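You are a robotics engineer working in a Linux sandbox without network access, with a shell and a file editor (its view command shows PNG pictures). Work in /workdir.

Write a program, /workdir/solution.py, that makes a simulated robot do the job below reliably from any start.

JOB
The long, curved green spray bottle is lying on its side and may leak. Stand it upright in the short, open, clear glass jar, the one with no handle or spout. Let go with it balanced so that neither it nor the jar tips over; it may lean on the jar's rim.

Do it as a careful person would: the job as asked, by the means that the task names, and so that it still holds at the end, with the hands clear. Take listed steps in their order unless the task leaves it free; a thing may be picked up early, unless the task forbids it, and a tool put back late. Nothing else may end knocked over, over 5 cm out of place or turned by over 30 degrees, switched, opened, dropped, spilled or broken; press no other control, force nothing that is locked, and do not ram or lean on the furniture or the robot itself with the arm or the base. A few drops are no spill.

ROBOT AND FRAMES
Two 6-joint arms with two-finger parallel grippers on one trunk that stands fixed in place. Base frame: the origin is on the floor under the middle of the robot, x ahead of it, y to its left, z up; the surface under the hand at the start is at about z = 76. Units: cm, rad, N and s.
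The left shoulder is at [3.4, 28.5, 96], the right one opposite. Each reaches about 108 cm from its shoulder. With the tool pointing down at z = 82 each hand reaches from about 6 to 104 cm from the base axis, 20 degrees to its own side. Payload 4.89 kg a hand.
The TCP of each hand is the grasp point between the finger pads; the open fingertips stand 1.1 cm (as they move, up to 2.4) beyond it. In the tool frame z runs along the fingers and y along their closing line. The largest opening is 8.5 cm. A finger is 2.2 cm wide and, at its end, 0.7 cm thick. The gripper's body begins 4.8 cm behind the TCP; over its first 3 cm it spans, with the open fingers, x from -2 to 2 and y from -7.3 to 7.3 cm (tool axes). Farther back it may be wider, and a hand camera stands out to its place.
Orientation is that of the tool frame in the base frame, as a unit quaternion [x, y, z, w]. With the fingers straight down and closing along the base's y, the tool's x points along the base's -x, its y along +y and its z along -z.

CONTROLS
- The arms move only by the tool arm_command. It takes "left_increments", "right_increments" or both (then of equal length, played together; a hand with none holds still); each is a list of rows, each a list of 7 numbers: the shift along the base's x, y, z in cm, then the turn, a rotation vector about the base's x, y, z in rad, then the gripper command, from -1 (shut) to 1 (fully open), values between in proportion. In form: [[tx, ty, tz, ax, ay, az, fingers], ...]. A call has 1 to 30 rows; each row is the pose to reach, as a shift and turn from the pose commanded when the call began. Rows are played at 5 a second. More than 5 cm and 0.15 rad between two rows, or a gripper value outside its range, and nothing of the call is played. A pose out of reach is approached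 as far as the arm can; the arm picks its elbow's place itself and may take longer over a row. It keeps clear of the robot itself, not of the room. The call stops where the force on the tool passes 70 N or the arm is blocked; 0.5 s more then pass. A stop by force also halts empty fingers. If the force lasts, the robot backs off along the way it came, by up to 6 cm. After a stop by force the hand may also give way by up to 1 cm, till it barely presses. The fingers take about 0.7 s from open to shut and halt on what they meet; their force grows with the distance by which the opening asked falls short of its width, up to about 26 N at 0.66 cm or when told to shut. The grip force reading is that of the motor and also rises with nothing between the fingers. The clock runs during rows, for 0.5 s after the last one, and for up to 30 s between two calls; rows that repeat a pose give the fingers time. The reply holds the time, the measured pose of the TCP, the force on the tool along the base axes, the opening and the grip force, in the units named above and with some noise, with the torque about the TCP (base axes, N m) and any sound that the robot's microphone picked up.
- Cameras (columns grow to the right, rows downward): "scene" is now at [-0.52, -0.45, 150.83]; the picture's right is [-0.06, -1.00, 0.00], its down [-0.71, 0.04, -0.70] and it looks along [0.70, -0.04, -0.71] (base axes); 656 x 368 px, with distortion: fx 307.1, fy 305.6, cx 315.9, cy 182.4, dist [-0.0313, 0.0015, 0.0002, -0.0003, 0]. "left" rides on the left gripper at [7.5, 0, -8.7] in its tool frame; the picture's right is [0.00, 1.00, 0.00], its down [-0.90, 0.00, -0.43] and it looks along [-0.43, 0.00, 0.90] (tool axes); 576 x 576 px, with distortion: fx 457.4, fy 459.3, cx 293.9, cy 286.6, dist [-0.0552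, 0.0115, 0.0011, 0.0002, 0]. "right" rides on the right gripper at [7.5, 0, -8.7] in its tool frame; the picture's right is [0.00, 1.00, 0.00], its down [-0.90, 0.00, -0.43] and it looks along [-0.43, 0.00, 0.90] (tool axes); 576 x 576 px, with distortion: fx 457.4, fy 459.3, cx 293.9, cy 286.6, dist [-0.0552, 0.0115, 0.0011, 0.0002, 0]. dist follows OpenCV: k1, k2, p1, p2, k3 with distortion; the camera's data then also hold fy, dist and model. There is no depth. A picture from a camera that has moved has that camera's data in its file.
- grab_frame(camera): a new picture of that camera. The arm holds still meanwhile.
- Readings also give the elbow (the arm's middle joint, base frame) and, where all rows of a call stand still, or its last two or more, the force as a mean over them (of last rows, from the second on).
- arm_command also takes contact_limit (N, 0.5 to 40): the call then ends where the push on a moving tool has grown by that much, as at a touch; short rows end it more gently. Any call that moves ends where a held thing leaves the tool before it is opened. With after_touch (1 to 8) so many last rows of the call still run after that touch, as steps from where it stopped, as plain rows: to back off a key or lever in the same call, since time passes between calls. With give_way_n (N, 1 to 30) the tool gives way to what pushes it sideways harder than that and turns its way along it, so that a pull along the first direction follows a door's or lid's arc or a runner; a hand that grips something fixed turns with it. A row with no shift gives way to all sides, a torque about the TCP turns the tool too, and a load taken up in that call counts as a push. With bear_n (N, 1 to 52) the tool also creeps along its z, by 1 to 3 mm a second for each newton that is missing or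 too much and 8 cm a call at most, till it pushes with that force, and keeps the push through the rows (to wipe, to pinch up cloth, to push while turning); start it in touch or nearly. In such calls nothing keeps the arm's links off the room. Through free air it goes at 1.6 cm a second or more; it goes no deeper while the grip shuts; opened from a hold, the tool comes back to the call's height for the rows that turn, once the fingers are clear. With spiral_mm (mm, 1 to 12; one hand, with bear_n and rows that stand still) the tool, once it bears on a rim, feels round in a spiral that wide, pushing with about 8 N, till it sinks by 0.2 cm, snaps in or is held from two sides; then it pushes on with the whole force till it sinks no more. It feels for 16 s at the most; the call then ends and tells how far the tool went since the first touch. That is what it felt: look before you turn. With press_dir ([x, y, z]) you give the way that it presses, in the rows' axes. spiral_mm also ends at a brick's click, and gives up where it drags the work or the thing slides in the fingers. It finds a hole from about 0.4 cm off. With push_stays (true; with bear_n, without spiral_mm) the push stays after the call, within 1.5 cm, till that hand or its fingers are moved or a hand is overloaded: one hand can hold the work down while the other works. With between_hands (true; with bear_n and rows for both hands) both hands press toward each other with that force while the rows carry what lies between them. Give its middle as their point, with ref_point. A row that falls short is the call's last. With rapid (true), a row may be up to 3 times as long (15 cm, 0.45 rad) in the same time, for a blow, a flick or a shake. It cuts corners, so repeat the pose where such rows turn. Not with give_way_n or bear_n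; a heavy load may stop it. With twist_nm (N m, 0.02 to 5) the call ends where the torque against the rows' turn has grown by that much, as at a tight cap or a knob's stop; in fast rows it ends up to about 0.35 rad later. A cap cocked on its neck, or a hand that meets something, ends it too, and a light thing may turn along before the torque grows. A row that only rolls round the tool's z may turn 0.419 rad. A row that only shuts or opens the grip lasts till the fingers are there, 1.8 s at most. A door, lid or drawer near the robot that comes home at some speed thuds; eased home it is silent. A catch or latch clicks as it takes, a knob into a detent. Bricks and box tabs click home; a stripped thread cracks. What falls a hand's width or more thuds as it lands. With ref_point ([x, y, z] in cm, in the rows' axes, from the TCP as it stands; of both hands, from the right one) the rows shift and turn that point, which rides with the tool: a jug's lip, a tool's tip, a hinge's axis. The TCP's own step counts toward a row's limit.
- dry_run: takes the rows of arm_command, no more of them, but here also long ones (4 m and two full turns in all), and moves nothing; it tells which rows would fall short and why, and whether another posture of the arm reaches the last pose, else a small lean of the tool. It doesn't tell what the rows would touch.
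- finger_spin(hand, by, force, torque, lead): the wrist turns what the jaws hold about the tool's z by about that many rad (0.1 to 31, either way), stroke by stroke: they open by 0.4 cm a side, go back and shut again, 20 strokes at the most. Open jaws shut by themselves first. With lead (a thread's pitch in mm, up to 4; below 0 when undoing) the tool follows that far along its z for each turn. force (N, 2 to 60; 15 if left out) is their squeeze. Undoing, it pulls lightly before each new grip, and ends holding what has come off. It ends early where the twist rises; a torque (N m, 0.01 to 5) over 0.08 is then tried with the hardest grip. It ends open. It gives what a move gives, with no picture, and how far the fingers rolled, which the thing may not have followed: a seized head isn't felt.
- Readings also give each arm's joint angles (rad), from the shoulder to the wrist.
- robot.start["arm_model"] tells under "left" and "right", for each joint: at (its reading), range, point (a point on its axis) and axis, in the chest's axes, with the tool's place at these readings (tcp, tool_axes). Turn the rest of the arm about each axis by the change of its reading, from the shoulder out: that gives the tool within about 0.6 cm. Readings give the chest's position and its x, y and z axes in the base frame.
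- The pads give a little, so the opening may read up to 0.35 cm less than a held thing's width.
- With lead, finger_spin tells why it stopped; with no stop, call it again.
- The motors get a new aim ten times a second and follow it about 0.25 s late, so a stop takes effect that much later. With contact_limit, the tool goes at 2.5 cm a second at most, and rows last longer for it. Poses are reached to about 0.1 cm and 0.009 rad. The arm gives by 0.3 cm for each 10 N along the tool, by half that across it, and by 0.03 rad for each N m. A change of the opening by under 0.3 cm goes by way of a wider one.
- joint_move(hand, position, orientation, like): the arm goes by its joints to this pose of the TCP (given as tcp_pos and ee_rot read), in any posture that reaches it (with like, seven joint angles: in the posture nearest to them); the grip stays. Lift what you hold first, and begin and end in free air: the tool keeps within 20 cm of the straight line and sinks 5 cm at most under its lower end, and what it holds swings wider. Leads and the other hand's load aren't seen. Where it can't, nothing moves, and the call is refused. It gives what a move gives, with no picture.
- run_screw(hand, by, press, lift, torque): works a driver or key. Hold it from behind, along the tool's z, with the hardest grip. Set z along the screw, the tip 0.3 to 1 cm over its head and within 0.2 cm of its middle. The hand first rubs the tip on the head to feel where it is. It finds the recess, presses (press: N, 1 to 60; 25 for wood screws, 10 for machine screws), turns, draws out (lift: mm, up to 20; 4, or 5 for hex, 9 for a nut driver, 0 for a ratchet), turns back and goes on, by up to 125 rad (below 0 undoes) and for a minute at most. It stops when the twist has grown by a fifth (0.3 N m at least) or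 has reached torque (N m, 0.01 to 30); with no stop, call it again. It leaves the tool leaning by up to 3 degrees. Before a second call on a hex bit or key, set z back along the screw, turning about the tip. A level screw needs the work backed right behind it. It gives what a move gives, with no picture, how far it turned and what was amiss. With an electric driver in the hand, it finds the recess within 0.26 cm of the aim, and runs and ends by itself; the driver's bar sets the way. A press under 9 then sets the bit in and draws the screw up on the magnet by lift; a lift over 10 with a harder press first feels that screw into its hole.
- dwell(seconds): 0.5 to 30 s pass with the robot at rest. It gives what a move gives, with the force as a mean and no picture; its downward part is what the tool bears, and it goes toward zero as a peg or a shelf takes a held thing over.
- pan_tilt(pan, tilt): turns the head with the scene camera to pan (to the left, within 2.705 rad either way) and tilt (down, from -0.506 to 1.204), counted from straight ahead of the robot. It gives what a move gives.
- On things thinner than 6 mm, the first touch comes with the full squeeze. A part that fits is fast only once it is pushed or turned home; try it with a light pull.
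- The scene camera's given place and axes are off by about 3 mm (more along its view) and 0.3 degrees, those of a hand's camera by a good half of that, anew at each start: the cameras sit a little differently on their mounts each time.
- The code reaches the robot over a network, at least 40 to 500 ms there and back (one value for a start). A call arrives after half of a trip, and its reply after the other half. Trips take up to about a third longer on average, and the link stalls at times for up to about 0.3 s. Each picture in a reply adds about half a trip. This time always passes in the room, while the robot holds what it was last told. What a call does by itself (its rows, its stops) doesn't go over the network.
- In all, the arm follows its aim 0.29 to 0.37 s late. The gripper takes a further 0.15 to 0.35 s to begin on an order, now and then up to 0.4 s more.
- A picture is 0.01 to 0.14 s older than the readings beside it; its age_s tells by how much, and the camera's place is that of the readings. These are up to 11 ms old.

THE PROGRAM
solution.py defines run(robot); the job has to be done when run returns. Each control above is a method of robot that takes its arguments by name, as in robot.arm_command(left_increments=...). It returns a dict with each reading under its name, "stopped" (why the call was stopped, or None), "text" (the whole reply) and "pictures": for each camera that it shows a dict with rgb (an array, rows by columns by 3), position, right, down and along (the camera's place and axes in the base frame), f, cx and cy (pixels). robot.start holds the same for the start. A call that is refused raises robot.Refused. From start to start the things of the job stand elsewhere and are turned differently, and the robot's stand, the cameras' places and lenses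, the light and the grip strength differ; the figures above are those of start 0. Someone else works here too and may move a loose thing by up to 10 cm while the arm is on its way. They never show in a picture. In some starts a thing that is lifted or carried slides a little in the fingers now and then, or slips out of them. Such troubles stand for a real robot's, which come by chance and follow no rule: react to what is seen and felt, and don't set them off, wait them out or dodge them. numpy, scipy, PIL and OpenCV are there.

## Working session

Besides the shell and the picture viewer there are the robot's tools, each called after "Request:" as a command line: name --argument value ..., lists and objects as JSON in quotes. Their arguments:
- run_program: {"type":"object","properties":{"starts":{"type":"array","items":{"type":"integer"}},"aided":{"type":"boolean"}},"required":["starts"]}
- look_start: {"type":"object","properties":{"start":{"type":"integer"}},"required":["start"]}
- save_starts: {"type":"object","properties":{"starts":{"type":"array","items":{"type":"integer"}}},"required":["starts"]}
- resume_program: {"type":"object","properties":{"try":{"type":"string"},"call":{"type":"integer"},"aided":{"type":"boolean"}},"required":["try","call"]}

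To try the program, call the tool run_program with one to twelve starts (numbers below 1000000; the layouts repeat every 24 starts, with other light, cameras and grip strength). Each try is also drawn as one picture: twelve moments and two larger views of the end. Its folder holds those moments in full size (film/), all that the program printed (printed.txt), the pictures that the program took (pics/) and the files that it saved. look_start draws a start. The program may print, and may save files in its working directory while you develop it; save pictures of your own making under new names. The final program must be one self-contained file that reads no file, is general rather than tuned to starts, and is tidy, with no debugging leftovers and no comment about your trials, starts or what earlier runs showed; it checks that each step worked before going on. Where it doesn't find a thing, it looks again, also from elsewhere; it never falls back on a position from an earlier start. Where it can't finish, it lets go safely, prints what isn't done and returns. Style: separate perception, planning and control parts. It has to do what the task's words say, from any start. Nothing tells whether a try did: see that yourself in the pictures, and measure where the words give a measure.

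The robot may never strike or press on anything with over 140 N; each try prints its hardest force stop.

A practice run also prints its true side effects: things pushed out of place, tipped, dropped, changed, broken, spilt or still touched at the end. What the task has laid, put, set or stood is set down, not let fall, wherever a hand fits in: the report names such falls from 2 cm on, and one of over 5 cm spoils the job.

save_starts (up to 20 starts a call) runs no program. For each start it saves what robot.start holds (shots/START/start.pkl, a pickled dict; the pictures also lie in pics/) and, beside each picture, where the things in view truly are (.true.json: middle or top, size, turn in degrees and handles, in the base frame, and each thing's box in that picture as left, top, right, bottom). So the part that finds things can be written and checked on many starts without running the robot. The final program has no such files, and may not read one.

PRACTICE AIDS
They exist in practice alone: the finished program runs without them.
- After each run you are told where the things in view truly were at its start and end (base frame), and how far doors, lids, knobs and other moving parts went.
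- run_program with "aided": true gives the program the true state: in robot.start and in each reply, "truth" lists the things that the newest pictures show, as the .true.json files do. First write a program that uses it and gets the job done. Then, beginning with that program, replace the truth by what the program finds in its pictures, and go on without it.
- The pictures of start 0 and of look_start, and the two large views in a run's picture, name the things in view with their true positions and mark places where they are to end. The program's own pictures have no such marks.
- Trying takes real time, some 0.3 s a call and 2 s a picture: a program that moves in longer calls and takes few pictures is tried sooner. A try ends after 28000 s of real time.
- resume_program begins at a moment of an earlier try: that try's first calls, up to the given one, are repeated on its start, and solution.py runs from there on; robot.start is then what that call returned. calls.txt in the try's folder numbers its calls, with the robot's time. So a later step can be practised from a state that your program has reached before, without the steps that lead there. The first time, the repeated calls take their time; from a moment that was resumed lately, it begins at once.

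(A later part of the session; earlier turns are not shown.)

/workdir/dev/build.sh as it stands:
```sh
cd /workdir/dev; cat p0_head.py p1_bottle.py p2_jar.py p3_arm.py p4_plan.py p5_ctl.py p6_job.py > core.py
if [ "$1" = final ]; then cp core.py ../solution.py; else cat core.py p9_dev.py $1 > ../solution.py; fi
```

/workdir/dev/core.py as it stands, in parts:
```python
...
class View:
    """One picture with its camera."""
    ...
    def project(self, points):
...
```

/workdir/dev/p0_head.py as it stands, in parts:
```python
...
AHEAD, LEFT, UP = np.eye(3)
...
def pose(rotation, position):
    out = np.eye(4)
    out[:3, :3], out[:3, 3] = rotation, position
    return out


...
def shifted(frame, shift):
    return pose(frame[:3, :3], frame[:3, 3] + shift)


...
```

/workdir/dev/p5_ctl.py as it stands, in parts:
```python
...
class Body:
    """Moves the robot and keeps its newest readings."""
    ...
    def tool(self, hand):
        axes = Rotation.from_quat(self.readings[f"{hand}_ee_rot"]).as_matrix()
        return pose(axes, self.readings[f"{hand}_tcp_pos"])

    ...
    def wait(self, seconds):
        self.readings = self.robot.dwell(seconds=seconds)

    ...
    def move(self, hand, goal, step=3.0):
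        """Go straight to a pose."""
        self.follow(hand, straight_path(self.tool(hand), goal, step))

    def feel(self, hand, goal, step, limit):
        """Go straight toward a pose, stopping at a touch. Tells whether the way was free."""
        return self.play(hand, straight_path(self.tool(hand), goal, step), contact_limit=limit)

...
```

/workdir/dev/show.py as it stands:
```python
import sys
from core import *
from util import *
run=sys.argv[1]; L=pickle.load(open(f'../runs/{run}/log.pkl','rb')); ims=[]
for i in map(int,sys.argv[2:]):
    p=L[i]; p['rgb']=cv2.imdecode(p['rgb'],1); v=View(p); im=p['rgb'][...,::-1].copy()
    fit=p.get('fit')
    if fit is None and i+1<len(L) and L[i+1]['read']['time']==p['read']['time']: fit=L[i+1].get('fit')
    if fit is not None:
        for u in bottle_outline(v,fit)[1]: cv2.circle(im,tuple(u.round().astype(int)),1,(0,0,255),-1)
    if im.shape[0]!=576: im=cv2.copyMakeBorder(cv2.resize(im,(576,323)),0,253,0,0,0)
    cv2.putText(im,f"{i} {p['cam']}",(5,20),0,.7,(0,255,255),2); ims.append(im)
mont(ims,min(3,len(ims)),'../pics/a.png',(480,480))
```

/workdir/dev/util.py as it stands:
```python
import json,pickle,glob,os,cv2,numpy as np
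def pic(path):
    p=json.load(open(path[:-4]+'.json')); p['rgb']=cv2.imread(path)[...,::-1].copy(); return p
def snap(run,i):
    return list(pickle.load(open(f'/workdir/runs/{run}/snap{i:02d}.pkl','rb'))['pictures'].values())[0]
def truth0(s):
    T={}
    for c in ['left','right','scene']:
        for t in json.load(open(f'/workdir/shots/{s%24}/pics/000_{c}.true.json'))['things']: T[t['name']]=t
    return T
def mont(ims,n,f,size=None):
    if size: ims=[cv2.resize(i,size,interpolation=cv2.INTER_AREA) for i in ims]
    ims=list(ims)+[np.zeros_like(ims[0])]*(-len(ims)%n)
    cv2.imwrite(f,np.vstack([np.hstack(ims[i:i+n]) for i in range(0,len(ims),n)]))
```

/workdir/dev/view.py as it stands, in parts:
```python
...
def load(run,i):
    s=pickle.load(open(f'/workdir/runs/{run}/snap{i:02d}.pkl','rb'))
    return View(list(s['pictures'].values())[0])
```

```bash
cd /workdir/runs && cat > ../dev/tr.sh <<'EOF'
# tr.sh RUN from to : compact trace
sed -n "$2,$3p" /workdir/runs/$1/trace.txt | sed -e "s/('glass'[^)]*)//" -e 's/arm_c //' -e 's/: the force on the tool changed.*/ TOUCH/' -e 's/; the commanded pose.*//' -e 's/  */ /g' -e "s/'spray', //" -e 's/, /,/g' | cut -c1-210
EOF
sh ../dev/tr.sh 008_start9 9 105
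```

```text
18.0 pan_t r 0 [41.85,-56.07,117.94] F [-0.4,0.0,-0.2] T [0.01,-0.01,-0.02] w 8.51 
 pic2 scene [ -0.79 -0. 150.38] ([64.1,19.5,77.8],-68.0,3) 
 find_lying_bottle c [64.96 19.84 77.79] z [-0.4 0.91 -0.04] foot [72.19 4.91 78.5 ] sup [0.9] ERR [ 0.86 0.34 -0.01]
25.4 r 30 [71.47,6.59,101.73] F [-0.3,0.2,1.3] T [-0.01,0.03,0.0] w 8.51 
28.2 r 10 [63.26,20.58,94.17] F [0.1,-0.2,-0.4] T [0.02,0.0,0.0] w 8.51 
 pic3 right [ 64.39 17.8 105.18] ([64.1,19.5,77.8],-68.0,3) 
 find_lying_bottle c [64.33 19.84 77.77] z [-0.38 0.92 -0.04] foot [71.16 4.72 78.44] sup [0.9] ERR [ 0.23 0.34 -0.03]
30.1 r 2 [62.9,20.46,87.86] F [0.4,0.1,0.6] T [-0.03,0.0,0.0] w 8.51 
 pic4 right [64.11 17.65 98.88] ([64.1,19.5,77.8],-68.0,3) 
 refind_lying_bottle c [64.36 19.77 77.77] z [-0.38 0.92 -0.04] foot [71.2 4.65 78.4 ] sup [0.94] ERR [ 0.26 0.27 -0.03]
31.3 r 1 [62.72,20.58,85.04] F [0.7,-0.4,0.5] T [-0.06,-0.02,-0.02] w 8.51 
34.7 r 13 [62.83,20.24,78.73] F [0.2,0.6,-1.0] T [0.01,0.02,0.01] w 8.51 
 pic5 right [63.95 17.35 89.74] ([64.1,19.5,77.8],-68.0,3) 
 refind_lying_bottle c [64.22 20.13 77.76] z [-0.37 0.93 -0.04] foot [70.96 4.97 78.38] sup [0.93] ERR [ 0.12 0.63 -0.04]
38.6 r 9 [62.82,20.25,78.74] F [0.4,0.1,0.9] T [-0.01,-0.03,-0.01] w 3.04 
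40.9 r 9 [62.74,20.25,88.67] F [0.4,0.0,-1.4] T [-0.08,0.06,0.01] w 0.01 stopped in row 9 (right hand): the held thing left the tool
>>> Setback: the right arm was stopped in row 9 (right hand): the held thing left the tool
47.5 r 15 [62.73,20.24,88.58] F [0.4,-0.5,-0.6] T [-0.02,-0.01,0.04] w 8.51 
49.3 r 5 [61.99,21.78,92.16] F [-0.4,0.5,-0.1] T [0.01,0.02,0.0] w 8.51 
50.3 r 1 [61.98,21.77,92.16] F [0.4,0.1,0.6] T [-0.02,0.03,0.0] w 8.51 
57.1 r 30 [50.64,-53.27,119.37] F [-0.4,0.6,0.3] T [0.0,-0.01,0.0] w 8.51 
59.9 r 10 [42.09,-55.95,118.11] F [-0.9,0.3,0.0] T [0.0,0.01,-0.06] w 8.51 
65.1 l 22 [75.93,14.34,115.67] F [-0.3,0.0,0.1] T [0.0,0.03,0.01] w 8.54 
 pic6 left [ 68.15 19.88 122.19] ([64.3,20.8,77.8],-59.0,3) 
70.5 r 22 [75.9,-14.47,115.51] F [-0.2,0.9,0.4] T [0.0,0.0,0.01] w 8.51 
 pic7 right [ 67.98 -19.77 121.96] ([64.3,20.8,77.8],-59.0,3) 
 find_rings [100.64 -4.16] 0.41 [120. 11.52] 0.09
 find_standing_bottle None
76.6 l 22 [41.93,56.01,117.9] F [-0.3,0.4,0.0] T [-0.02,0.01,-0.03] w 8.54 
81.8 r 22 [41.92,-56.18,118.1] F [-0.8,0.2,0.1] T [-0.03,0.02,-0.01] w 8.51 
82.9 pan_t r 0 [41.92,-56.17,118.1] F [0.0,-0.3,0.0] T [-0.03,0.02,0.03] w 8.51 
 pic8 scene [ -0.79 -0. 150.38] ([64.3,20.8,77.8],-59.0,3) 
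 find_lying_bottle c [65.09 21.12 77.8 ] z [-0.55 0.84 -0.04] foot [74.63 7.54 78.52] sup [0.9] ERR [0.79 0.32 0. ]
90.4 r 30 [72.55,5.13,102.31] F [0.1,0.6,-0.1] T [-0.01,-0.01,0.0] w 8.51 
93.3 r 11 [63.28,21.7,94.14] F [-1.1,-0.7,0.8] T [-0.01,0.02,0.03] w 8.51 
 pic9 right [ 64.34 20.26 105.44] ([64.3,20.8,77.8],-59.0,3) 
 find_lying_bottle c [64.59 21.12 77.75] z [-0.53 0.85 -0.04] foot [73.79 7.31 78.46] sup [0.88] ERR [ 0.29 0.32 -0.05]
95.1 r 2 [62.9,21.78,87.63] F [0.9,0.1,0.6] T [-0.02,-0.02,-0.02] w 8.51 
 pic10 right [63.8 20.18 98.96] ([64.3,20.8,77.8],-59.0,3) 
 refind_lying_bottle c [64.56 21.04 77.75] z [-0.53 0.85 -0.04] foot [73.78 7.25 78.45] sup [0.95] ERR [ 0.26 0.24 -0.05]
96.3 r 1 [62.84,21.57,84.94] F [0.5,-0.5,-0.2] T [0.02,0.03,-0.03] w 8.51 
99.7 r 13 [62.84,21.47,78.92] F [0.6,0.6,0.4] T [0.0,-0.03,-0.04] w 8.51 
 pic11 right [63.81 19.89 90.25] ([64.3,20.8,77.8],-59.0,3) 
 refind_lying_bottle c [64.43 21.31 77.74] z [-0.52 0.85 -0.04] foot [73.54 7.43 78.44] sup [0.96] ERR [ 0.13 0.51 -0.06]
103.7 r 9 [62.81,21.49,78.95] F [-0.4,-0.2,0.2] T [0.0,-0.03,-0.06] w 3.07 
105.7 r 9 [62.97,21.4,86.48] F [0.2,0.2,0.2] T [0.01,0.02,0.01] w 0.01 stopped in row 7 (right hand): the held thing left the tool
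>>> Setback: the right arm was stopped in row 7 (right hand): the held thing left the tool
112.2 r 15 [62.94,21.41,86.48] F [0.0,1.3,-0.7] T [0.01,0.0,0.0] w 8.48 
114.0 r 5 [61.74,23.46,90.55] F [-0.7,-0.5,-0.1] T [0.0,0.03,-0.01] w 8.48 
115.0 r 1 [61.75,23.43,90.5] F [-0.5,0.5,0.3] T [0.0,0.0,-0.01] w 8.48 
121.8 r 30 [53.37,-52.22,119.52] F [0.3,0.0,-0.1] T [0.02,-0.04,-0.01] w 8.48 
125.0 r 12 [41.88,-55.99,118.06] F [0.4,0.1,0.1] T [-0.03,0.04,-0.04] w 8.48 
130.2 l 22 [75.84,14.56,115.59] F [-0.1,-0.3,0.8] T [0.03,-0.02,0.01] w 8.54 
 pic12 left [ 68.05 20.05 122.11] ([64.5,21.0,77.8],-54.0,3) 
135.6 r 22 [75.87,-14.55,115.75] F [0.0,0.1,-0.1] T [0.01,-0.01,0.0] w 8.48 
 pic13 right [ 67.95 -19.95 122.13] ([64.5,21.0,77.8],-54.0,3) 
 find_rings [100.64 -4.16] 0.41 [94.24 3.04] 0.10
 find_standing_bottle None
141.8 l 22 [41.87,55.89,118.25] F [0.1,-1.2,-0.1] T [0.03,-0.02,-0.01] w 8.54 
147.0 r 22 [42.02,-55.86,117.85] F [-0.2,0.7,0.0] T [0.0,-0.01,-0.02] w 8.48 
148.1 pan_t r 0 [42.03,-55.86,117.84] F [0.5,-0.8,1.0] T [-0.01,0.06,0.0] w 8.48 
 pic14 scene [ -0.79 -0. 150.38] ([64.5,21.0,77.8],-54.0,3) 
 find_lying_bottle c [65.22 21.39 77.78] z [-0.6 0.8 -0.04] foot [75.71 8.53 78.49] sup [0.89] ERR [ 0.72 0.39 -0.02]
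155.6 r 30 [72.51,5.27,102.33] F [-0.4,-0.5,-0.7] T [0.03,0.0,-0.02] w 8.48 
158.6 r 11 [63.57,21.61,94.22] F [-0.1,-0.6,-0.2] T [0.0,-0.01,0.01] w 8.48 
 pic15 right [ 64.54 20.06 105.53] ([64.5,21.0,77.8],-54.0,3) 
 find_lying_bottle c [64.67 21.3 77.75] z [-0.59 0.8 -0.04] foot [74.97 8.29 78.45] sup [0.89] ERR [ 0.17 0.3 -0.05]
160.5 r 2 [62.98,21.89,87.92] F [-0.5,0.9,-0.3] T [-0.03,0.03,0.0] w 8.48 
 pic16 right [63.94 20.33 99.25] ([64.5,21.0,77.8],-54.0,3) 
 refind_lying_bottle c [64.71 21.26 77.75] z [-0.59 0.8 -0.04] foot [75.03 8.26 78.44] sup [0.94] ERR [ 0.21 0.26 -0.05]
162.0 r 2 [62.91,21.76,84.78] F [0.2,-0.5,0.2] T [-0.01,0.0,-0.03] w 8.48 
165.2 r 12 [62.91,21.53,78.72] F [-0.4,0.2,-0.4] T [0.04,0.03,-0.01] w 8.48 
 pic17 right [63.94 19.98 90.05] ([64.5,21.0,77.8],-54.0,3) 
 refind_lying_bottle c [64.53 21.53 77.73] z [-0.58 0.81 -0.04] foot [74.69 8.41 78.43] sup [0.96] ERR [ 0.03 0.53 -0.07]
169.3 r 9 [62.91,21.53,78.75] F [-0.5,0.3,-0.4] T [0.01,0.03,-0.02] w 3.05 
172.3 r 9 [62.97,21.54,91.73] F [-0.2,-0.4,0.5] T [0.01,0.01,-0.02] w 0.0 stopped in row 9 (right hand): the held thing left the tool
>>> Setback: the right arm was stopped in row 9 (right hand): the held thing left the tool
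177.8 r 15 [62.97,21.54,91.73] F [-0.3,0.2,-0.3] T [0.02,-0.01,-0.02] w 8.49 
179.2 r 3 [62.45,22.3,93.31] F [-1.0,0.0,0.4] T [-0.01,0.0,0.0] w 8.49 
180.2 r 1 [62.46,22.29,93.36] F [-0.3,-0.6,-0.5] T [-0.01,-0.01,0.01] w 8.49 
187.0 r 30 [51.8,-52.87,119.7] F [0.1,0.3,-0.1] T [0.04,-0.01,0.01] w 8.49 
190.0 r 11 [41.95,-55.85,118.05] F [-0.7,-0.7,-0.2] T [-0.04,-0.01,-0.02] w 8.49 
195.2 l 22 [75.74,14.52,115.78] F [-0.1,0.5,-0.1] T [-0.04,0.01,-0.01] w 8.54 
 pic18 left [ 67.96 20.02 122.32] ([61.6,23.3,77.8],-64.0,3) 
200.6 r 22 [76.06,-14.64,115.66] F [0.5,0.1,0.3] T [-0.04,-0.01,0.01] w 8.49 
 pic19 right [ 68.15 -19.96 122.09] ([61.6,23.3,77.8],-64.0,3) 
 find_rings [100.64 -4.16] 0.41 [94.24 3.04] 0.10
 find_standing_bottle None
207.0 l 22 [42.06,55.98,117.82] F [0.1,-0.1,-0.5] T [-0.04,-0.01,-0.02] w 8.54 
212.2 r 22 [41.81,-55.82,117.86] F [0.8,-0.6,-0.2] T [0.0,-0.01,0.04] w 8.49 
213.2 pan_t r 0 [41.82,-55.81,117.85] F [0.2,0.5,0.2] T [-0.04,0.0,0.0] w 8.49 
 pic20 scene [ -0.79 -0. 150.38] ([61.6,23.3,77.8],-64.0,3) 
 find_lying_bottle c [62.43 23.59 77.8 ] z [-0.47 0.88 -0.04] foot [70.75 9.22 78.45] sup [0.87] ERR [ 0.83 0.29 -0. ]
220.0 l 25 [60.89,24.23,104.83] F [0.2,-0.1,0.5] T [-0.01,0.03,0.04] w 8.54 
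 pic21 left [ 61.6 22.39 116.27] ([61.6,23.3,77.8],-64.0,3) 
 find_lying_bottle c [61.84 23.33 77.78] z [-0.44 0.9 -0.04] foot [69.65 8.69 78.47] sup [0.89] ERR [ 0.24 0.03 -0.02]
222.7 l 6 [60.19,23.83,88.17] F [0.0,0.5,0.0] T [0.03,0.01,0.01] w 8.54 
```

View /workdir/runs/008_start9/film.png

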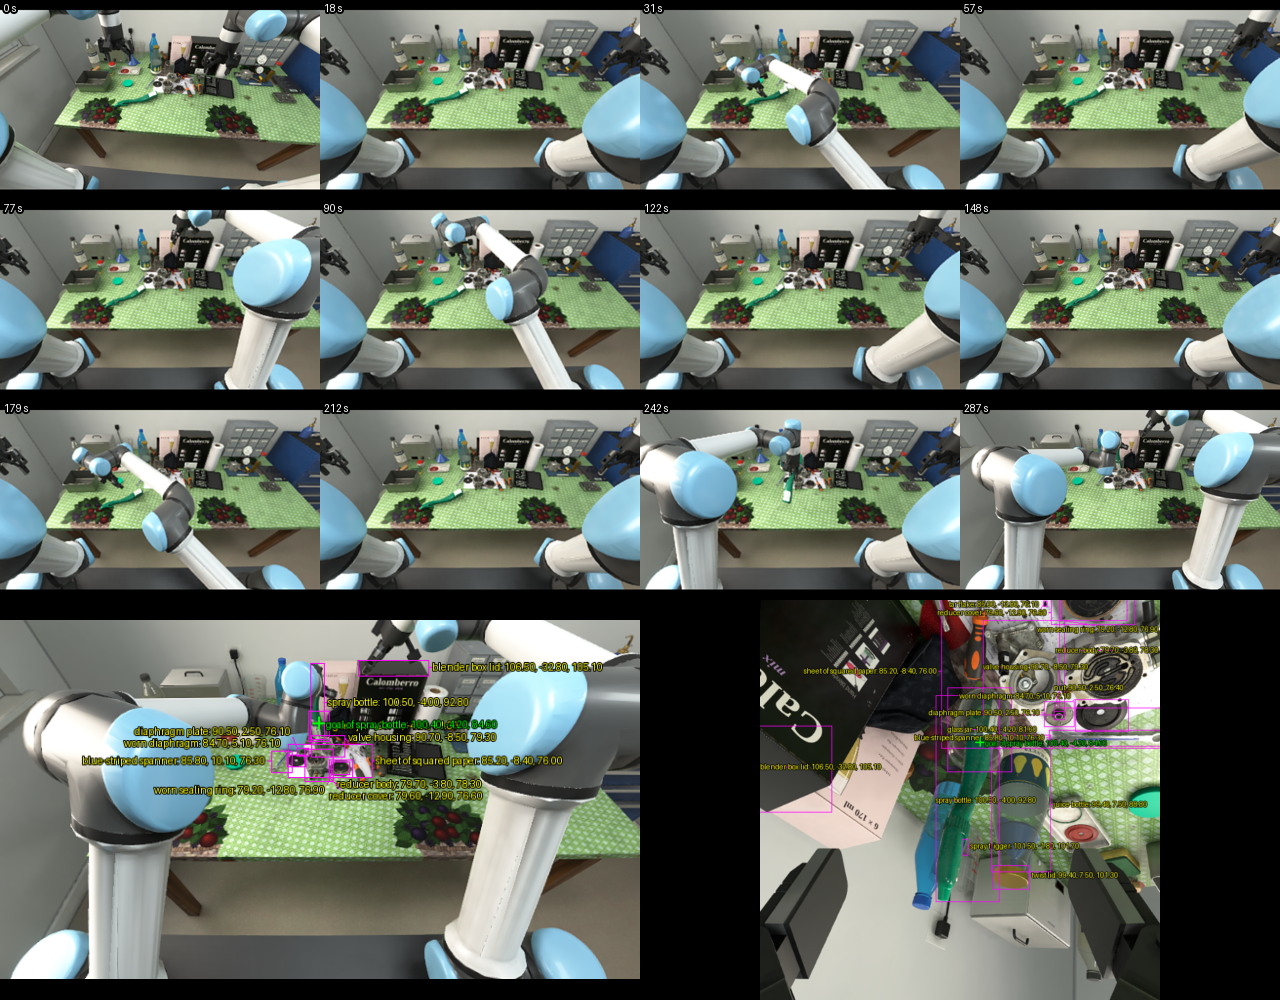

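```bash
cd /workdir/runs && sh ../dev/tr.sh 008_start2 22 60; grep -n ">>>" 008_start2/trace.txt; head -16 008_start9/calls.txt | cut -c1-150
```

```text
39.7 r 6 [48.04,10.97,87.87] F [0.4,0.1,0.3] T [0.02,-0.01,-0.01] w 8.51 
 pic7 right [46.09 11.08 99.21] ([46.6,10.2,77.8],179.0,3) 
 refind_lying_bottle c [46.77 9.98 77.77] z [ 1. -0.01 -0.04] foot [30.18 9.57 78.49] sup [0.96] ERR [ 0.17 -0.22 -0.03]
41.2 r 1 [48.12,11.09,84.97] F [-0.3,-0.8,-1.1] T [0.06,0.02,-0.01] w 8.51 
44.6 r 13 [48.17,11.02,78.88] F [-0.8,0.0,-0.6] T [-0.01,-0.01,-0.01] w 8.51 
 pic8 right [46.26 11.13 90.19] ([46.6,10.2,77.8],179.0,3) 
 refind_lying_bottle c [46.82 9.98 77.76] z [ 1. -0.01 -0.04] foot [30.23 9.61 78.49] sup [0.99] ERR [ 0.22 -0.22 -0.04]
49.1 r 9 [48.2,11.02,78.8] F [0.2,0.6,-0.2] T [0.01,0.0,0.06] w 3.01 
51.8 r 9 [48.15,11.06,91.75] F [-0.7,0.5,-1.4] T [0.02,-0.04,0.02] w 3.01 
54.1 r 7 [48.14,10.98,99.08] F [-0.1,0.8,-1.5] T [0.0,-0.07,-0.03] w 3.01 
57.0 r 10 [59.95,-12.79,98.98] F [-0.8,-0.7,-1.0] T [0.02,-0.05,0.01] w 3.01 
60.7 r 14 [59.99,-12.76,109.21] F [-0.4,-0.3,-0.7] T [-0.03,0.01,0.02] w 3.01 
66.6 l 25 [79.92,8.09,116.13] F [-0.4,-0.3,0.1] T [0.0,0.0,0.03] w 8.52 
 pic9 left [ 72.86 16.12 120.45] ([61.0,-13.4,107.4],84.0,90) 
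 find_rings [97.12 -7.6 ] 0.26 [ 78.42 -26.8 ] 0.16
69.5 r 8 [81.97,-10.19,109.22] F [-0.8,0.1,-0.8] T [-0.02,0.0,0.01] w 3.01 
 pic10 left [ 72.85 16.13 120.47] ([83.0,-10.8,107.5],82.0,91) 
 pic11 right [ 70.9 -9.08 106.82] ([83.0,-10.8,107.5],82.0,91) 
 find_held_bottle c [ 83.17 -10.85 107.23] z [-0.04 -0.19 0.98] foot [83.75 -8.23 90.84] sup [0.71 0.95] ERR [ 0.17 -0.05 -0.27] pinch [ 1.56 0.34 17.68] tilt 29.3
 find_rings [97.12 -7.6 ] 0.28 [92.62 -2.2 ] 0.17
77.1 r 28 [95.79,-8.92,109.8] F [-0.2,0.4,-1.5] T [0.03,-0.03,-0.03] w 3.01 
 pic12 left [ 72.86 16.13 120.46] ([96.8,-9.6,108.0],88.0,90) 
 pic13 right [ 84.65 -8.05 107.55] ([96.8,-9.6,108.1],88.0,90) 
 find_held_bottle c [ 96.98 -9.66 107.86] z [-0.01 -0.16 0.99] foot [97.13 -7.6 91.37] sup [0.77 0.93] ERR [ 0.18 -0.06 -0.24] pinch [ 1.58 0.35 17.63] tilt 29.1
 find_rings [97.12 -7.6 ] 0.22 [92.62 -2.2 ] 0.17
83.6 r 23 [95.86,-8.94,104.3] F [-0.4,0.0,-1.9] T [0.03,0.01,-0.03] w 3.01 
 pic14 left [ 72.86 16.13 120.46] ([96.9,-9.6,102.5],92.0,89) 
 pic15 right [ 84.67 -8.15 102.13] ([96.9,-9.6,102.5],92.0,89) 
 find_held_bottle c [ 97.02 -9.63 102.28] z [ 0. -0.16 0.99] foot [96.94 -7.57 85.8 ] sup [0.82 0.96] ERR [ 0.12 -0.03 -0.22] pinch [ 1.56 0.34 17.7 ] tilt 28.8
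 find_rings [97.12 -7.5 ] 0.22 [92.52 -2.1 ] 0.15
87.8 r 17 [95.78,-8.8,99.51] F [-0.2,0.3,0.9] T [0.12,0.08,0.02] w 3.01 stopped in row 12 (right hand) TOUCH
 pic16 left [ 72.85 16.13 120.47] ([96.8,-9.5,97.8],90.0,89) 
 pic17 right [84.59 -8.06 97.32] ([96.8,-9.5,97.8],90.0,89) 
 find_held_bottle c [96.91 -9.52 97.48] z [-0.01 -0.15 0.99] foot [96.98 -7.61 80.98] sup [0.78 0.96] ERR [ 0.11 -0.02 -0.32] pinch [ 1.58 0.3 17.72] tilt 29.0
 find_rings [92.72 -2.3 ] 0.16 [97.22 -7.6 ] 0.15
92.0 r 11 [95.83,-8.8,109.81] F [0.0,0.5,-1.6] T [-0.01,-0.01,0.01] w 3.01 
95.3 r 12 [60.16,-12.68,109.92] F [-0.4,-0.2,-1.8] T [-0.03,0.0,-0.01] w 3.01 
96.7 l 2 [80.18,8.45,116.12] F [-0.1,-0.1,-0.4] T [0.0,0.0,-0.01] w 8.52 
 pic18 left [ 73.12 16.51 120.45] ([61.2,-13.3,108.1],90.0,89) 
134:>>> Setback: the bottle did not go into the jar
144:>>> Setback: the left arm has no clear way
145:>>> Setback: the jar was not found
146:>>> Setback: the jar was not found
147:>>> Setback: the jar was not found
148:>>> Setback: the jar was not found
149:>>> Not done: the bottle does not stand in the jar.
1 3.0 s arm_command
2 3.1 s grab_frame
3 5.9 s arm_command
4 6.0 s grab_frame
5 11.9 s arm_command
6 16.9 s arm_command
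7 18.0 s pan_tilt
8 18.1 s grab_frame
9 25.4 s arm_command
10 28.2 s arm_command
11 28.3 s grab_frame
12 30.1 s arm_command
13 30.2 s grab_frame
14 31.3 s arm_command
15 34.7 s arm_command
16 34.7 s grab_frame
```

```bash
cd /workdir/dev && python3 show.py 008_start2 0 1 2 3 9 16; sh tr.sh 008_start2 1 14; sh tr.sh 008_start2 134 146
```

```text
3.0 l 11 [77.03,17.28,115.37] F [-1.0,0.5,0.8] T [0.02,0.0,0.0] w 8.52 
 pic0 left [ 67.99 20. 122.12] ([46.6,10.2,77.8],179.0,3) 
6.1 r 9 [76.93,-16.51,115.63] F [0.2,0.3,-0.2] T [0.01,0.01,-0.03] w 8.51 
 pic1 right [ 68.13 -20.18 122.06] ([46.6,10.2,77.8],179.0,3) 
 find_rings [97.12 -8. ] 0.25 [92. -2.4] 0.12
11.9 r 21 [41.98,-56.0,118.0] F [0.1,0.0,-0.2] T [0.0,-0.01,0.0] w 8.51 
13.6 l 4 [81.84,10.3,115.46] F [0.4,0.0,0.2] T [-0.01,0.01,0.01] w 8.52 
 pic2 left [ 72.99 15.92 120.41] ([46.6,10.2,77.8],179.0,3) 
17.5 l 13 [90.64,14.05,112.17] F [-0.3,0.0,0.2] T [0.0,0.0,0.01] w 8.52 
 pic3 left [ 85. 20.12 120.27] ([46.6,10.2,77.8],179.0,3) 
21.1 l 12 [75.9,9.96,115.82] F [-0.3,0.1,0.6] T [0.01,-0.04,-0.03] w 8.52 
 pic4 left [ 66.08 13.99 120.41] ([46.6,10.2,77.8],179.0,3) 
26.9 l 23 [41.99,55.97,117.99] F [-0.1,0.3,0.0] T [-0.01,0.02,0.0] w 8.52 
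 find_rings [96.92 -7.9 ] 0.23 [ 93.62 -20.9 ] 0.08
>>> Setback: the bottle did not go into the jar
187.8 r 1 [60.17,-12.6,109.83] F [0.6,-0.3,-0.5] T [0.03,0.01,0.05] w 2.96 
188.8 r 1 [60.1,-12.6,109.89] F [-0.7,-0.3,-2.1] T [-0.03,0.04,0.02] w 2.96 
192.5 r 14 [60.08,-12.67,99.01] F [0.7,-0.6,-2.0] T [0.02,-0.04,0.0] w 2.96 
195.4 r 10 [48.83,10.92,99.04] F [-0.2,0.5,-1.4] T [0.01,-0.03,-0.02] w 2.96 
197.8 r 7 [48.98,10.96,91.75] F [-0.5,0.6,-1.1] T [-0.01,-0.06,-0.04] w 2.96 
204.6 r 29 [48.77,10.97,78.91] F [-0.7,0.5,0.4] T [-0.04,-0.12,-0.02] w 2.96 
209.1 r 15 [48.77,10.97,78.78] F [0.2,-0.3,0.4] T [-0.02,0.03,-0.02] w 8.46 
211.6 r 8 [52.84,10.57,85.61] F [-0.2,0.0,1.0] T [0.02,-0.02,0.0] w 8.46 
213.1 r 7 [55.93,10.19,92.15] F [0.3,-0.4,0.0] T [-0.02,0.02,0.02] w 8.46 
>>> Setback: the left arm has no clear way
>>> Setback: the jar was not found
>>> Setback: the jar was not found
```

View /workdir/pics/a.png

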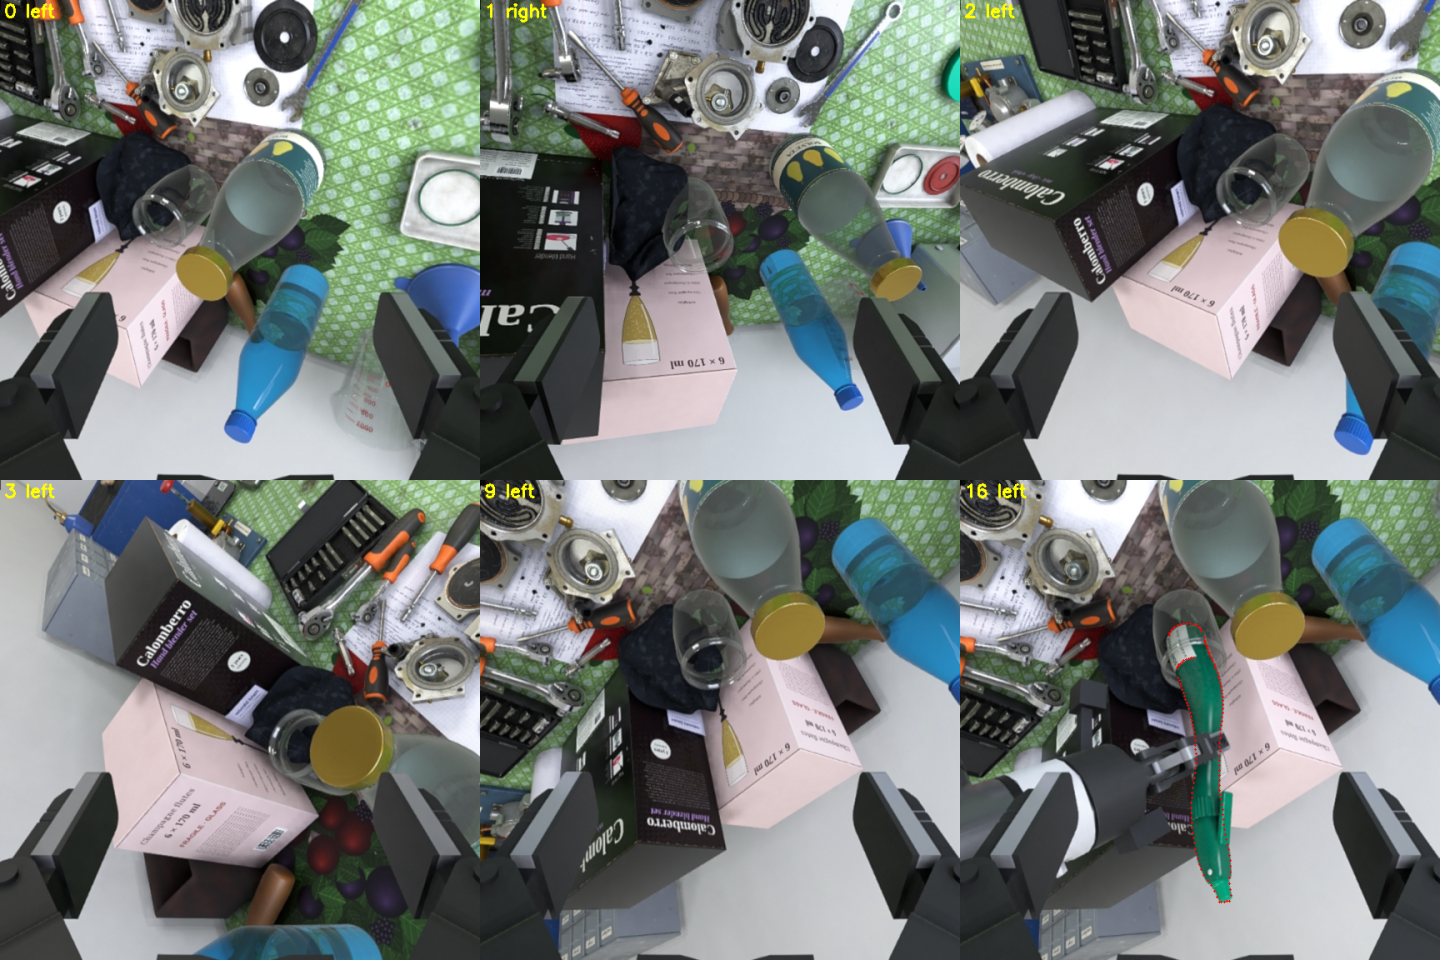

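```bash
cd /workdir/dev && sh tr.sh 008_start2 60 134 | grep -v "pic" | cut -c1-170; python3 - <<'EOF'
from core import *
from util import *
L=pickle.load(open('../runs/008_start2/log.pkl','rb')); ims=[]
for i in (0,1,3,9,14,16):
    p=L[i]; p['rgb']=cv2.imdecode(p['rgb'],1); v=View(p); u=v.project(np.array([97.2,-7.9,82.])).astype(int)
    ims.append(cv2.resize(p['rgb'][u[1]-80:u[1]+80,u[0]-80:u[0]+80,::-1],(400,400),interpolation=cv2.INTER_CUBIC))
ims=[(255*(i/255.)**0.6).astype(np.uint8) for i in ims]
mont(ims,3,'../pics/a.png')
print([(t['name'],t['centre'],t.get('size')) for t in L[1]['truth'] if t['centre'][0]>88])
EOF
```

```text
 find_rings [97.12 -7.6 ] 0.26 [92.62 -2.2 ] 0.16
99.6 r 8 [81.99,-10.33,109.87] F [-0.2,0.2,-0.4] T [-0.01,0.02,-0.03] w 3.01 
 find_held_bottle c [ 83.13 -11.08 107.86] z [-0.02 -0.16 0.99] foot [83.38 -8.94 91.4 ] sup [0.66 0.94] ERR [ 0.13 -0.08 -0.24] pinch [ 1.62 0.3 17.69] tilt 29.3
 find_rings [97.12 -7.6 ] 0.29 [ 78.72 -26.6 ] 0.16
107.2 r 28 [95.78,-8.8,109.63] F [0.1,0.3,-1.1] T [-0.01,-0.02,-0.03] w 3.01 
 find_held_bottle c [ 96.93 -9.52 107.71] z [-0.01 -0.16 0.99] foot [96.99 -7.48 91.22] sup [0.76 0.95] ERR [ 0.13 -0.02 -0.19] pinch [ 1.56 0.31 17.61] tilt 28.7
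 find_rings [97.12 -7.6 ] 0.22 [92.62 -2.2 ] 0.15
113.5 r 22 [95.92,-8.91,104.28] F [0.1,0.8,-1.2] T [0.0,0.04,0.02] w 3.01 
 find_held_bottle c [ 97.09 -9.64 102.22] z [-0. -0.16 0.99] foot [97.09 -7.56 85.74] sup [0.82 0.96] ERR [ 0.19 -0.04 -0.28] pinch [ 1.6 0.34 17.74] tilt 28.6
 find_rings [97.12 -7.5 ] 0.23 [92.62 -2.2 ] 0.16
118.0 r 17 [95.79,-8.87,99.38] F [0.4,1.3,1.0] T [0.1,0.06,-0.02] w 3.01 stopped in row 13 (right hand) TOUCH
 find_held_bottle c [96.92 -9.58 97.33] z [-0. -0.16 0.99] foot [96.93 -7.53 80.85] sup [0.78 0.95] ERR [ 0.12 -0.08 -0.27] pinch [ 1.58 0.3 17.73] tilt 28.9
 find_rings [92.72 -2.3 ] 0.18 [97.22 -7.6 ] 0.17
122.3 r 11 [95.89,-8.88,109.79] F [-0.5,0.5,-1.2] T [0.0,0.02,-0.01] w 3.01 
125.6 r 12 [60.18,-12.68,110.0] F [-0.3,0.1,-1.8] T [-0.01,0.02,-0.02] w 3.01 
127.0 l 2 [80.19,8.46,116.13] F [1.0,0.0,0.6] T [-0.01,-0.02,-0.01] w 8.52 
 find_rings [97.12 -7.6 ] 0.26 [92.62 -2.2 ] 0.15
129.9 r 8 [81.85,-10.36,109.7] F [0.6,0.8,-0.6] T [-0.01,-0.02,-0.01] w 3.01 
 find_held_bottle c [ 83.01 -11.14 107.72] z [-0.02 -0.15 0.99] foot [83.3 -9.15 91.23] sup [0.64 0.95] ERR [ 0.11 -0.04 -0.18] pinch [ 1.61 0.33 17.68] tilt 29.3
 find_rings [97.12 -7.6 ] 0.28 [92.62 -2.2 ] 0.15
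137.8 r 29 [95.9,-8.83,109.83] F [-0.1,-0.3,-1.8] T [-0.02,0.02,0.0] w 2.96 
 find_held_bottle c [ 97.05 -9.55 107.83] z [-0.01 -0.16 0.99] foot [97.12 -7.45 91.35] sup [0.76 0.98] ERR [ 0.15 -0.05 -0.17] pinch [ 1.59 0.31 17.68] tilt 28.8
 find_rings [97.12 -7.6 ] 0.22 [ 99.22 -14.8 ] 0.16
144.3 r 23 [95.87,-8.92,104.3] F [1.0,0.6,-0.2] T [0.01,0.02,0.0] w 2.96 
 find_held_bottle c [ 97.05 -9.63 102.24] z [-0. -0.16 0.99] foot [97.04 -7.49 85.77] sup [0.82 0.96] ERR [ 0.15 -0.03 -0.26] pinch [ 1.59 0.34 17.74] tilt 28.5
 find_rings [97.12 -7.5 ] 0.23 [ 78.72 -26.6 ] 0.16
148.7 r 17 [95.76,-8.84,99.5] F [-0.1,0.8,-0.3] T [0.11,0.01,0.04] w 2.96 stopped in row 13 (right hand) TOUCH
 find_held_bottle c [96.86 -9.55 97.47] z [-0. -0.15 0.99] foot [96.88 -7.59 80.98] sup [0.78 0.97] ERR [ 0.06 -0.05 -0.23] pinch [ 1.56 0.28 17.72] tilt 28.8
 find_rings [92.72 -2.3 ] 0.18 [97.12 -7.6 ] 0.16
152.8 r 11 [95.82,-8.84,109.8] F [-0.3,0.4,-2.0] T [0.0,0.06,0.0] w 2.96 
156.3 r 12 [60.18,-12.56,109.85] F [-0.4,0.1,-0.9] T [0.02,-0.02,0.01] w 2.96 
157.7 l 2 [80.18,8.45,116.12] F [-0.8,-0.2,0.1] T [0.0,0.01,-0.01] w 8.52 
 find_rings [97.12 -7.6 ] 0.26 [92.62 -2.2 ] 0.16
160.6 r 8 [81.87,-10.41,109.8] F [-0.2,0.3,0.1] T [-0.02,0.02,0.01] w 2.96 
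 find_held_bottle c [ 83.07 -11.19 107.78] z [-0.02 -0.16 0.99] foot [83.33 -9.11 91.3 ] sup [0.66 0.95] ERR [ 0.07 -0.09 -0.22] pinch [ 1.64 0.37 17.71] tilt 29.1
 find_rings [97.12 -7.6 ] 0.28 [92.62 -2.2 ] 0.15
168.3 r 29 [95.81,-8.84,109.8] F [0.0,-0.1,-0.7] T [-0.01,-0.02,0.0] w 2.96 
 find_held_bottle c [ 96.97 -9.59 107.79] z [ 0. -0.16 0.99] foot [96.93 -7.45 91.32] sup [0.78 0.95] ERR [ 0.17 -0.09 -0.21] pinch [ 1.62 0.34 17.68] tilt 28.7
 find_rings [97.12 -7.6 ] 0.22 [92.62 -2.2 ] 0.16
174.9 r 23 [95.9,-8.92,104.23] F [-0.7,0.1,-1.4] T [0.0,-0.03,0.01] w 2.96 
 find_held_bottle c [ 97.11 -9.64 102.19] z [-0. -0.16 0.99] foot [97.16 -7.63 85.7 ] sup [0.82 0.95] ERR [ 0.21 -0.04 -0.31] pinch [ 1.58 0.35 17.73] tilt 28.4
 find_rings [97.12 -7.5 ] 0.23 [92.62 -2.2 ] 0.16
179.2 r 17 [95.82,-8.86,99.44] F [-0.6,1.4,0.4] T [0.09,0.05,0.05] w 2.96 stopped in row 13 (right hand) TOUCH
 find_held_bottle c [96.93 -9.55 97.34] z [-0.01 -0.16 0.99] foot [96.99 -7.48 80.86] sup [0.78 0.95] ERR [ 0.13 -0.05 -0.26] pinch [ 1.57 0.27 17.79] tilt 28.8
 find_rings [92.72 -2.3 ] 0.18 [97.22 -7.6 ] 0.17
183.3 r 11 [95.97,-8.86,109.91] F [-0.2,-0.2,-1.4] T [-0.01,-0.02,-0.03] w 2.96 
186.7 r 12 [60.17,-12.61,109.88] F [-0.6,-0.3,-0.8] T [0.01,0.01,-0.02] w 2.96 
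>>> Setback: the bottle did not go into the jar
[('glass jar', [97.2, -7.9, 81.7], [8.7, 8.5, 11.3]), ('twist lid', [89.4, 7.5, 101.3], [4.9, 4.9, 1.2]), ('blender box lid', [96.5, -32.8, 105.1], None), ('juice bottle', [89.4, 7.5, 88.8], [8.9, 8.8, 25.6]), ('water bottle cap', [110.2, 11.4, 102.3], [3.3, 3.3, 1.6]), ('champagne glass box lid', [110.0, -14.7, 99.6], None), ('blender box', [97.0, -32.9, 90.5], [25.9, 12.5, 29.0])]
```

View /workdir/pics/a.png

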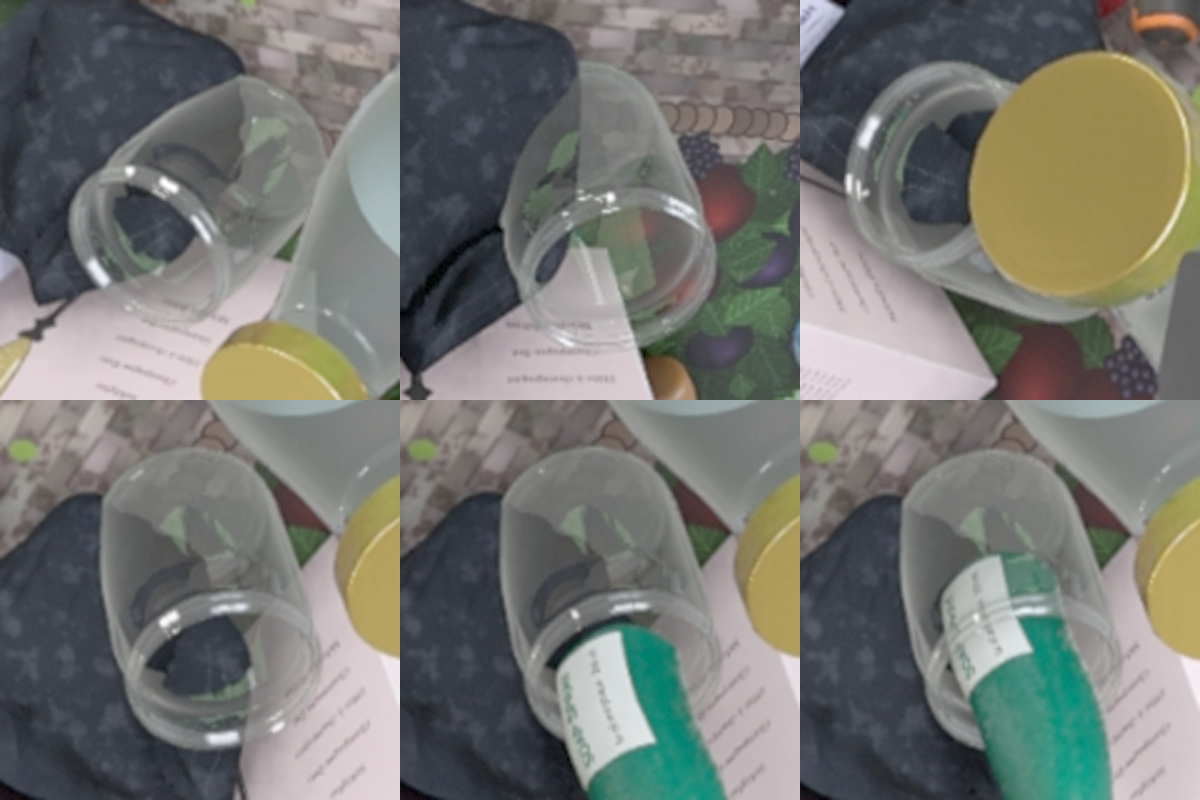

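```bash
cd /workdir/dev && grep -n "^3[0-9] \|^4[0-2] " ../runs/008_start2/calls.txt | tr '\n' ';'; cat > e3.py <<'EOF'

def _run(robot):
    st = pickle.load(open('/workdir/shots/2/start.pkl','rb')) if 'arm_model' not in robot.start else robot.start
    robot.start = {**st, **robot.start}
    b = Body(robot); b.opening['right'] = 0.0
    T0 = b.tool('right')
    def F():
        b.wait(1.5); return np.r_[b.readings['right_ft_force'], b.readings['right_torque']]
    F0 = F(); print(T0[:3,3], F0)
    for d in [(0,0),(0.4,-0.4),(0.9,-0.4),(0.4,0.3),(-0.3,-0.4),(0.4,-1.0)]:
        T = shifted(T0, [*d, 0]); b.feel('right', T, 0.3, 2.5)
        free = b.feel('right', shifted(T, -10.5*UP), 0.35, 3.0)
        print(d, free, b.tool('right')[:3,3] - T0[:3,3], F() - F0)
        b.move('right', T, 1.5)
EOF
sh build.sh e3.py
```

```text
30:30 69.7 s grab_frame;31:31 70.0 s grab_frame;32:32 77.1 s arm_command;33:33 77.3 s grab_frame;34:34 77.6 s grab_frame;35:35 83.6 s arm_command;36:36 83.8 s grab_frame;37:37 84.2 s grab_frame;38:38 87.8 s arm_command;39:39 88.0 s grab_frame;40:40 88.3 s grab_frame;41:41 92.0 s arm_command;42:42 95.3 s arm_command;
```

Request:
resume_program --try "008_start2" --call 35 --aided true

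```text
start 2: the program ran to its end; ended at 140 s after 25 calls; force stops 0; side effects: sprayer is still touched; picture: runs/009_start2/film.png
truly, at the start (base frame, cm): spray bottle middle [46.6, 10.2, 77.8], turned 179.0 degrees; glass jar middle [97.2, -7.9, 81.7], turned -19.0 degrees; spray trigger middle [55.5, 12.4, 77.4], turned to -0.0 degrees (shut 0.0, open 16.0); long spline bit middle [66.8, -37.2, 77.4], turned -102.0 degrees; spinner handle middle [68.5, -19.4, 77.2], turned 100.0 degrees; blender box lid middle [96.5, -32.8, 105.1], turned to -0.0 degrees (shut 0.0, open 150.0); long spline bit middle [68.3, -37.5, 77.4], turned -102.0 degrees; long hex bit middle [69.8, -37.7, 77.4], turned -102.0 degrees; long hex bit middle [71.4, -38.1, 77.4], turned -102.0 degrees; jar lid middle [73.0, 30.0, 76.7], turned -90.0 degrees; big ratchet middle [76.3, -29.4, 77.8], turned 177.0 degrees; small ratchet middle [74.9, -24.6, 77.1], turned -164.0 degrees; long star bit middle [75.1, -38.9, 77.4], turned -102.0 degrees; long star bit middle [76.7, -39.2, 77.4], turned -102.0 degrees; worn sealing ring middle [69.2, -12.8, 76.9], turned -90.0 degrees; bit case middle [75.6, -38.4, 77.0], turned -102.0 degrees
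truly, at the end (base frame, cm): spray bottle middle [97.3, -10.6, 102.5], turned 94.0 degrees; glass jar middle [97.2, -7.9, 81.7], turned -20.0 degrees; spray trigger middle [97.6, -9.9, 111.7], turned to -0.0 degrees (shut 0.0, open 16.0); champagne glass box lid middle [110.0, -14.7, 99.6], turned to -0.0 degrees (shut 0.0, open 150.0); twist lid middle [89.4, 7.5, 101.3], turned -60.0 degrees; blender box lid middle [96.5, -32.8, 105.1], turned to -0.0 degrees (shut 0.0, open 150.0); champagne glass box middle [110.4, -14.7, 87.7], turned -91.0 degrees; instruction leaflet middle [100.6, -19.5, 82.0], its own corners [[97.1, -19.3, 76.0], [98.6, -19.4, 76.0], [98.6, -19.4, 88.0], [97.1, -19.3, 88.0]], 2% lying open; cloth bag middle [96.6, -14.3, 79.8]; water bottle cap middle [110.2, 11.4, 102.3], turned -90.0 degrees; juice bottle middle [89.4, 7.5, 88.8], turned -60.0 degrees; blender box middle [97.0, -32.9, 90.5], turned -92.0 degrees; flat screwdriver middle [82.6, -17.0, 77.1], turned 48.0 degrees; valve housing middle [80.7, -8.5, 79.3], turned -90.0 degrees; water bottle middle [110.2, 11.4, 89.4], turned -90.0 degrees; medium spline bit middle [86.6, -21.2, 76.7], turned 158.0 degrees
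truly, parts that move: spray trigger turns from 0 (shut) to 16 (open) degrees: -0 at the start, -0 to -0 on the way, -0 at the end; blender box lid turns from 0 (shut) to 150 (open) degrees: -0 at the start, -0 to -0 on the way, -0 at the end; champagne glass box lid turns from 0 (shut) to 150 (open) degrees: -0 at the start, -0 to -0 on the way, -0 at the end; small ratchet reverse lever turns from -25 (shut) to 25 (open) degrees: 25 at the start, 25 to 25 on the way, 25 at the end
[ 95.87  -8.94 104.3 ] [ 0.1   0.2  -0.9   0.01 -0.02 -0.01]
(0, 0) False [-0.09  0.04 -4.91] [-0.6  -0.3   1.9   0.09  0.04  0.  ]
(0.4, -0.4) False [ 0.4  -0.39 -4.22] [-0.7   0.8   1.5   0.12  0.11 -0.01]
(0.9, -0.4) False [ 0.84 -0.33 -4.  ] [0.3  0.2  2.2  0.08 0.02 0.01]
(0.4, 0.3) False [ 0.36  0.32 -5.5 ] [-1.4   1.1   1.2   0.26  0.16  0.05]
(-0.3, -0.4) False [-0.4  -0.35 -4.85] [ 0.   -0.1   0.6   0.18  0.13  0.  ]
(0.4, -1.0) False [ 0.32 -0.93 -4.01] [-0.1   0.5   1.2   0.19  0.1   0.02]
```

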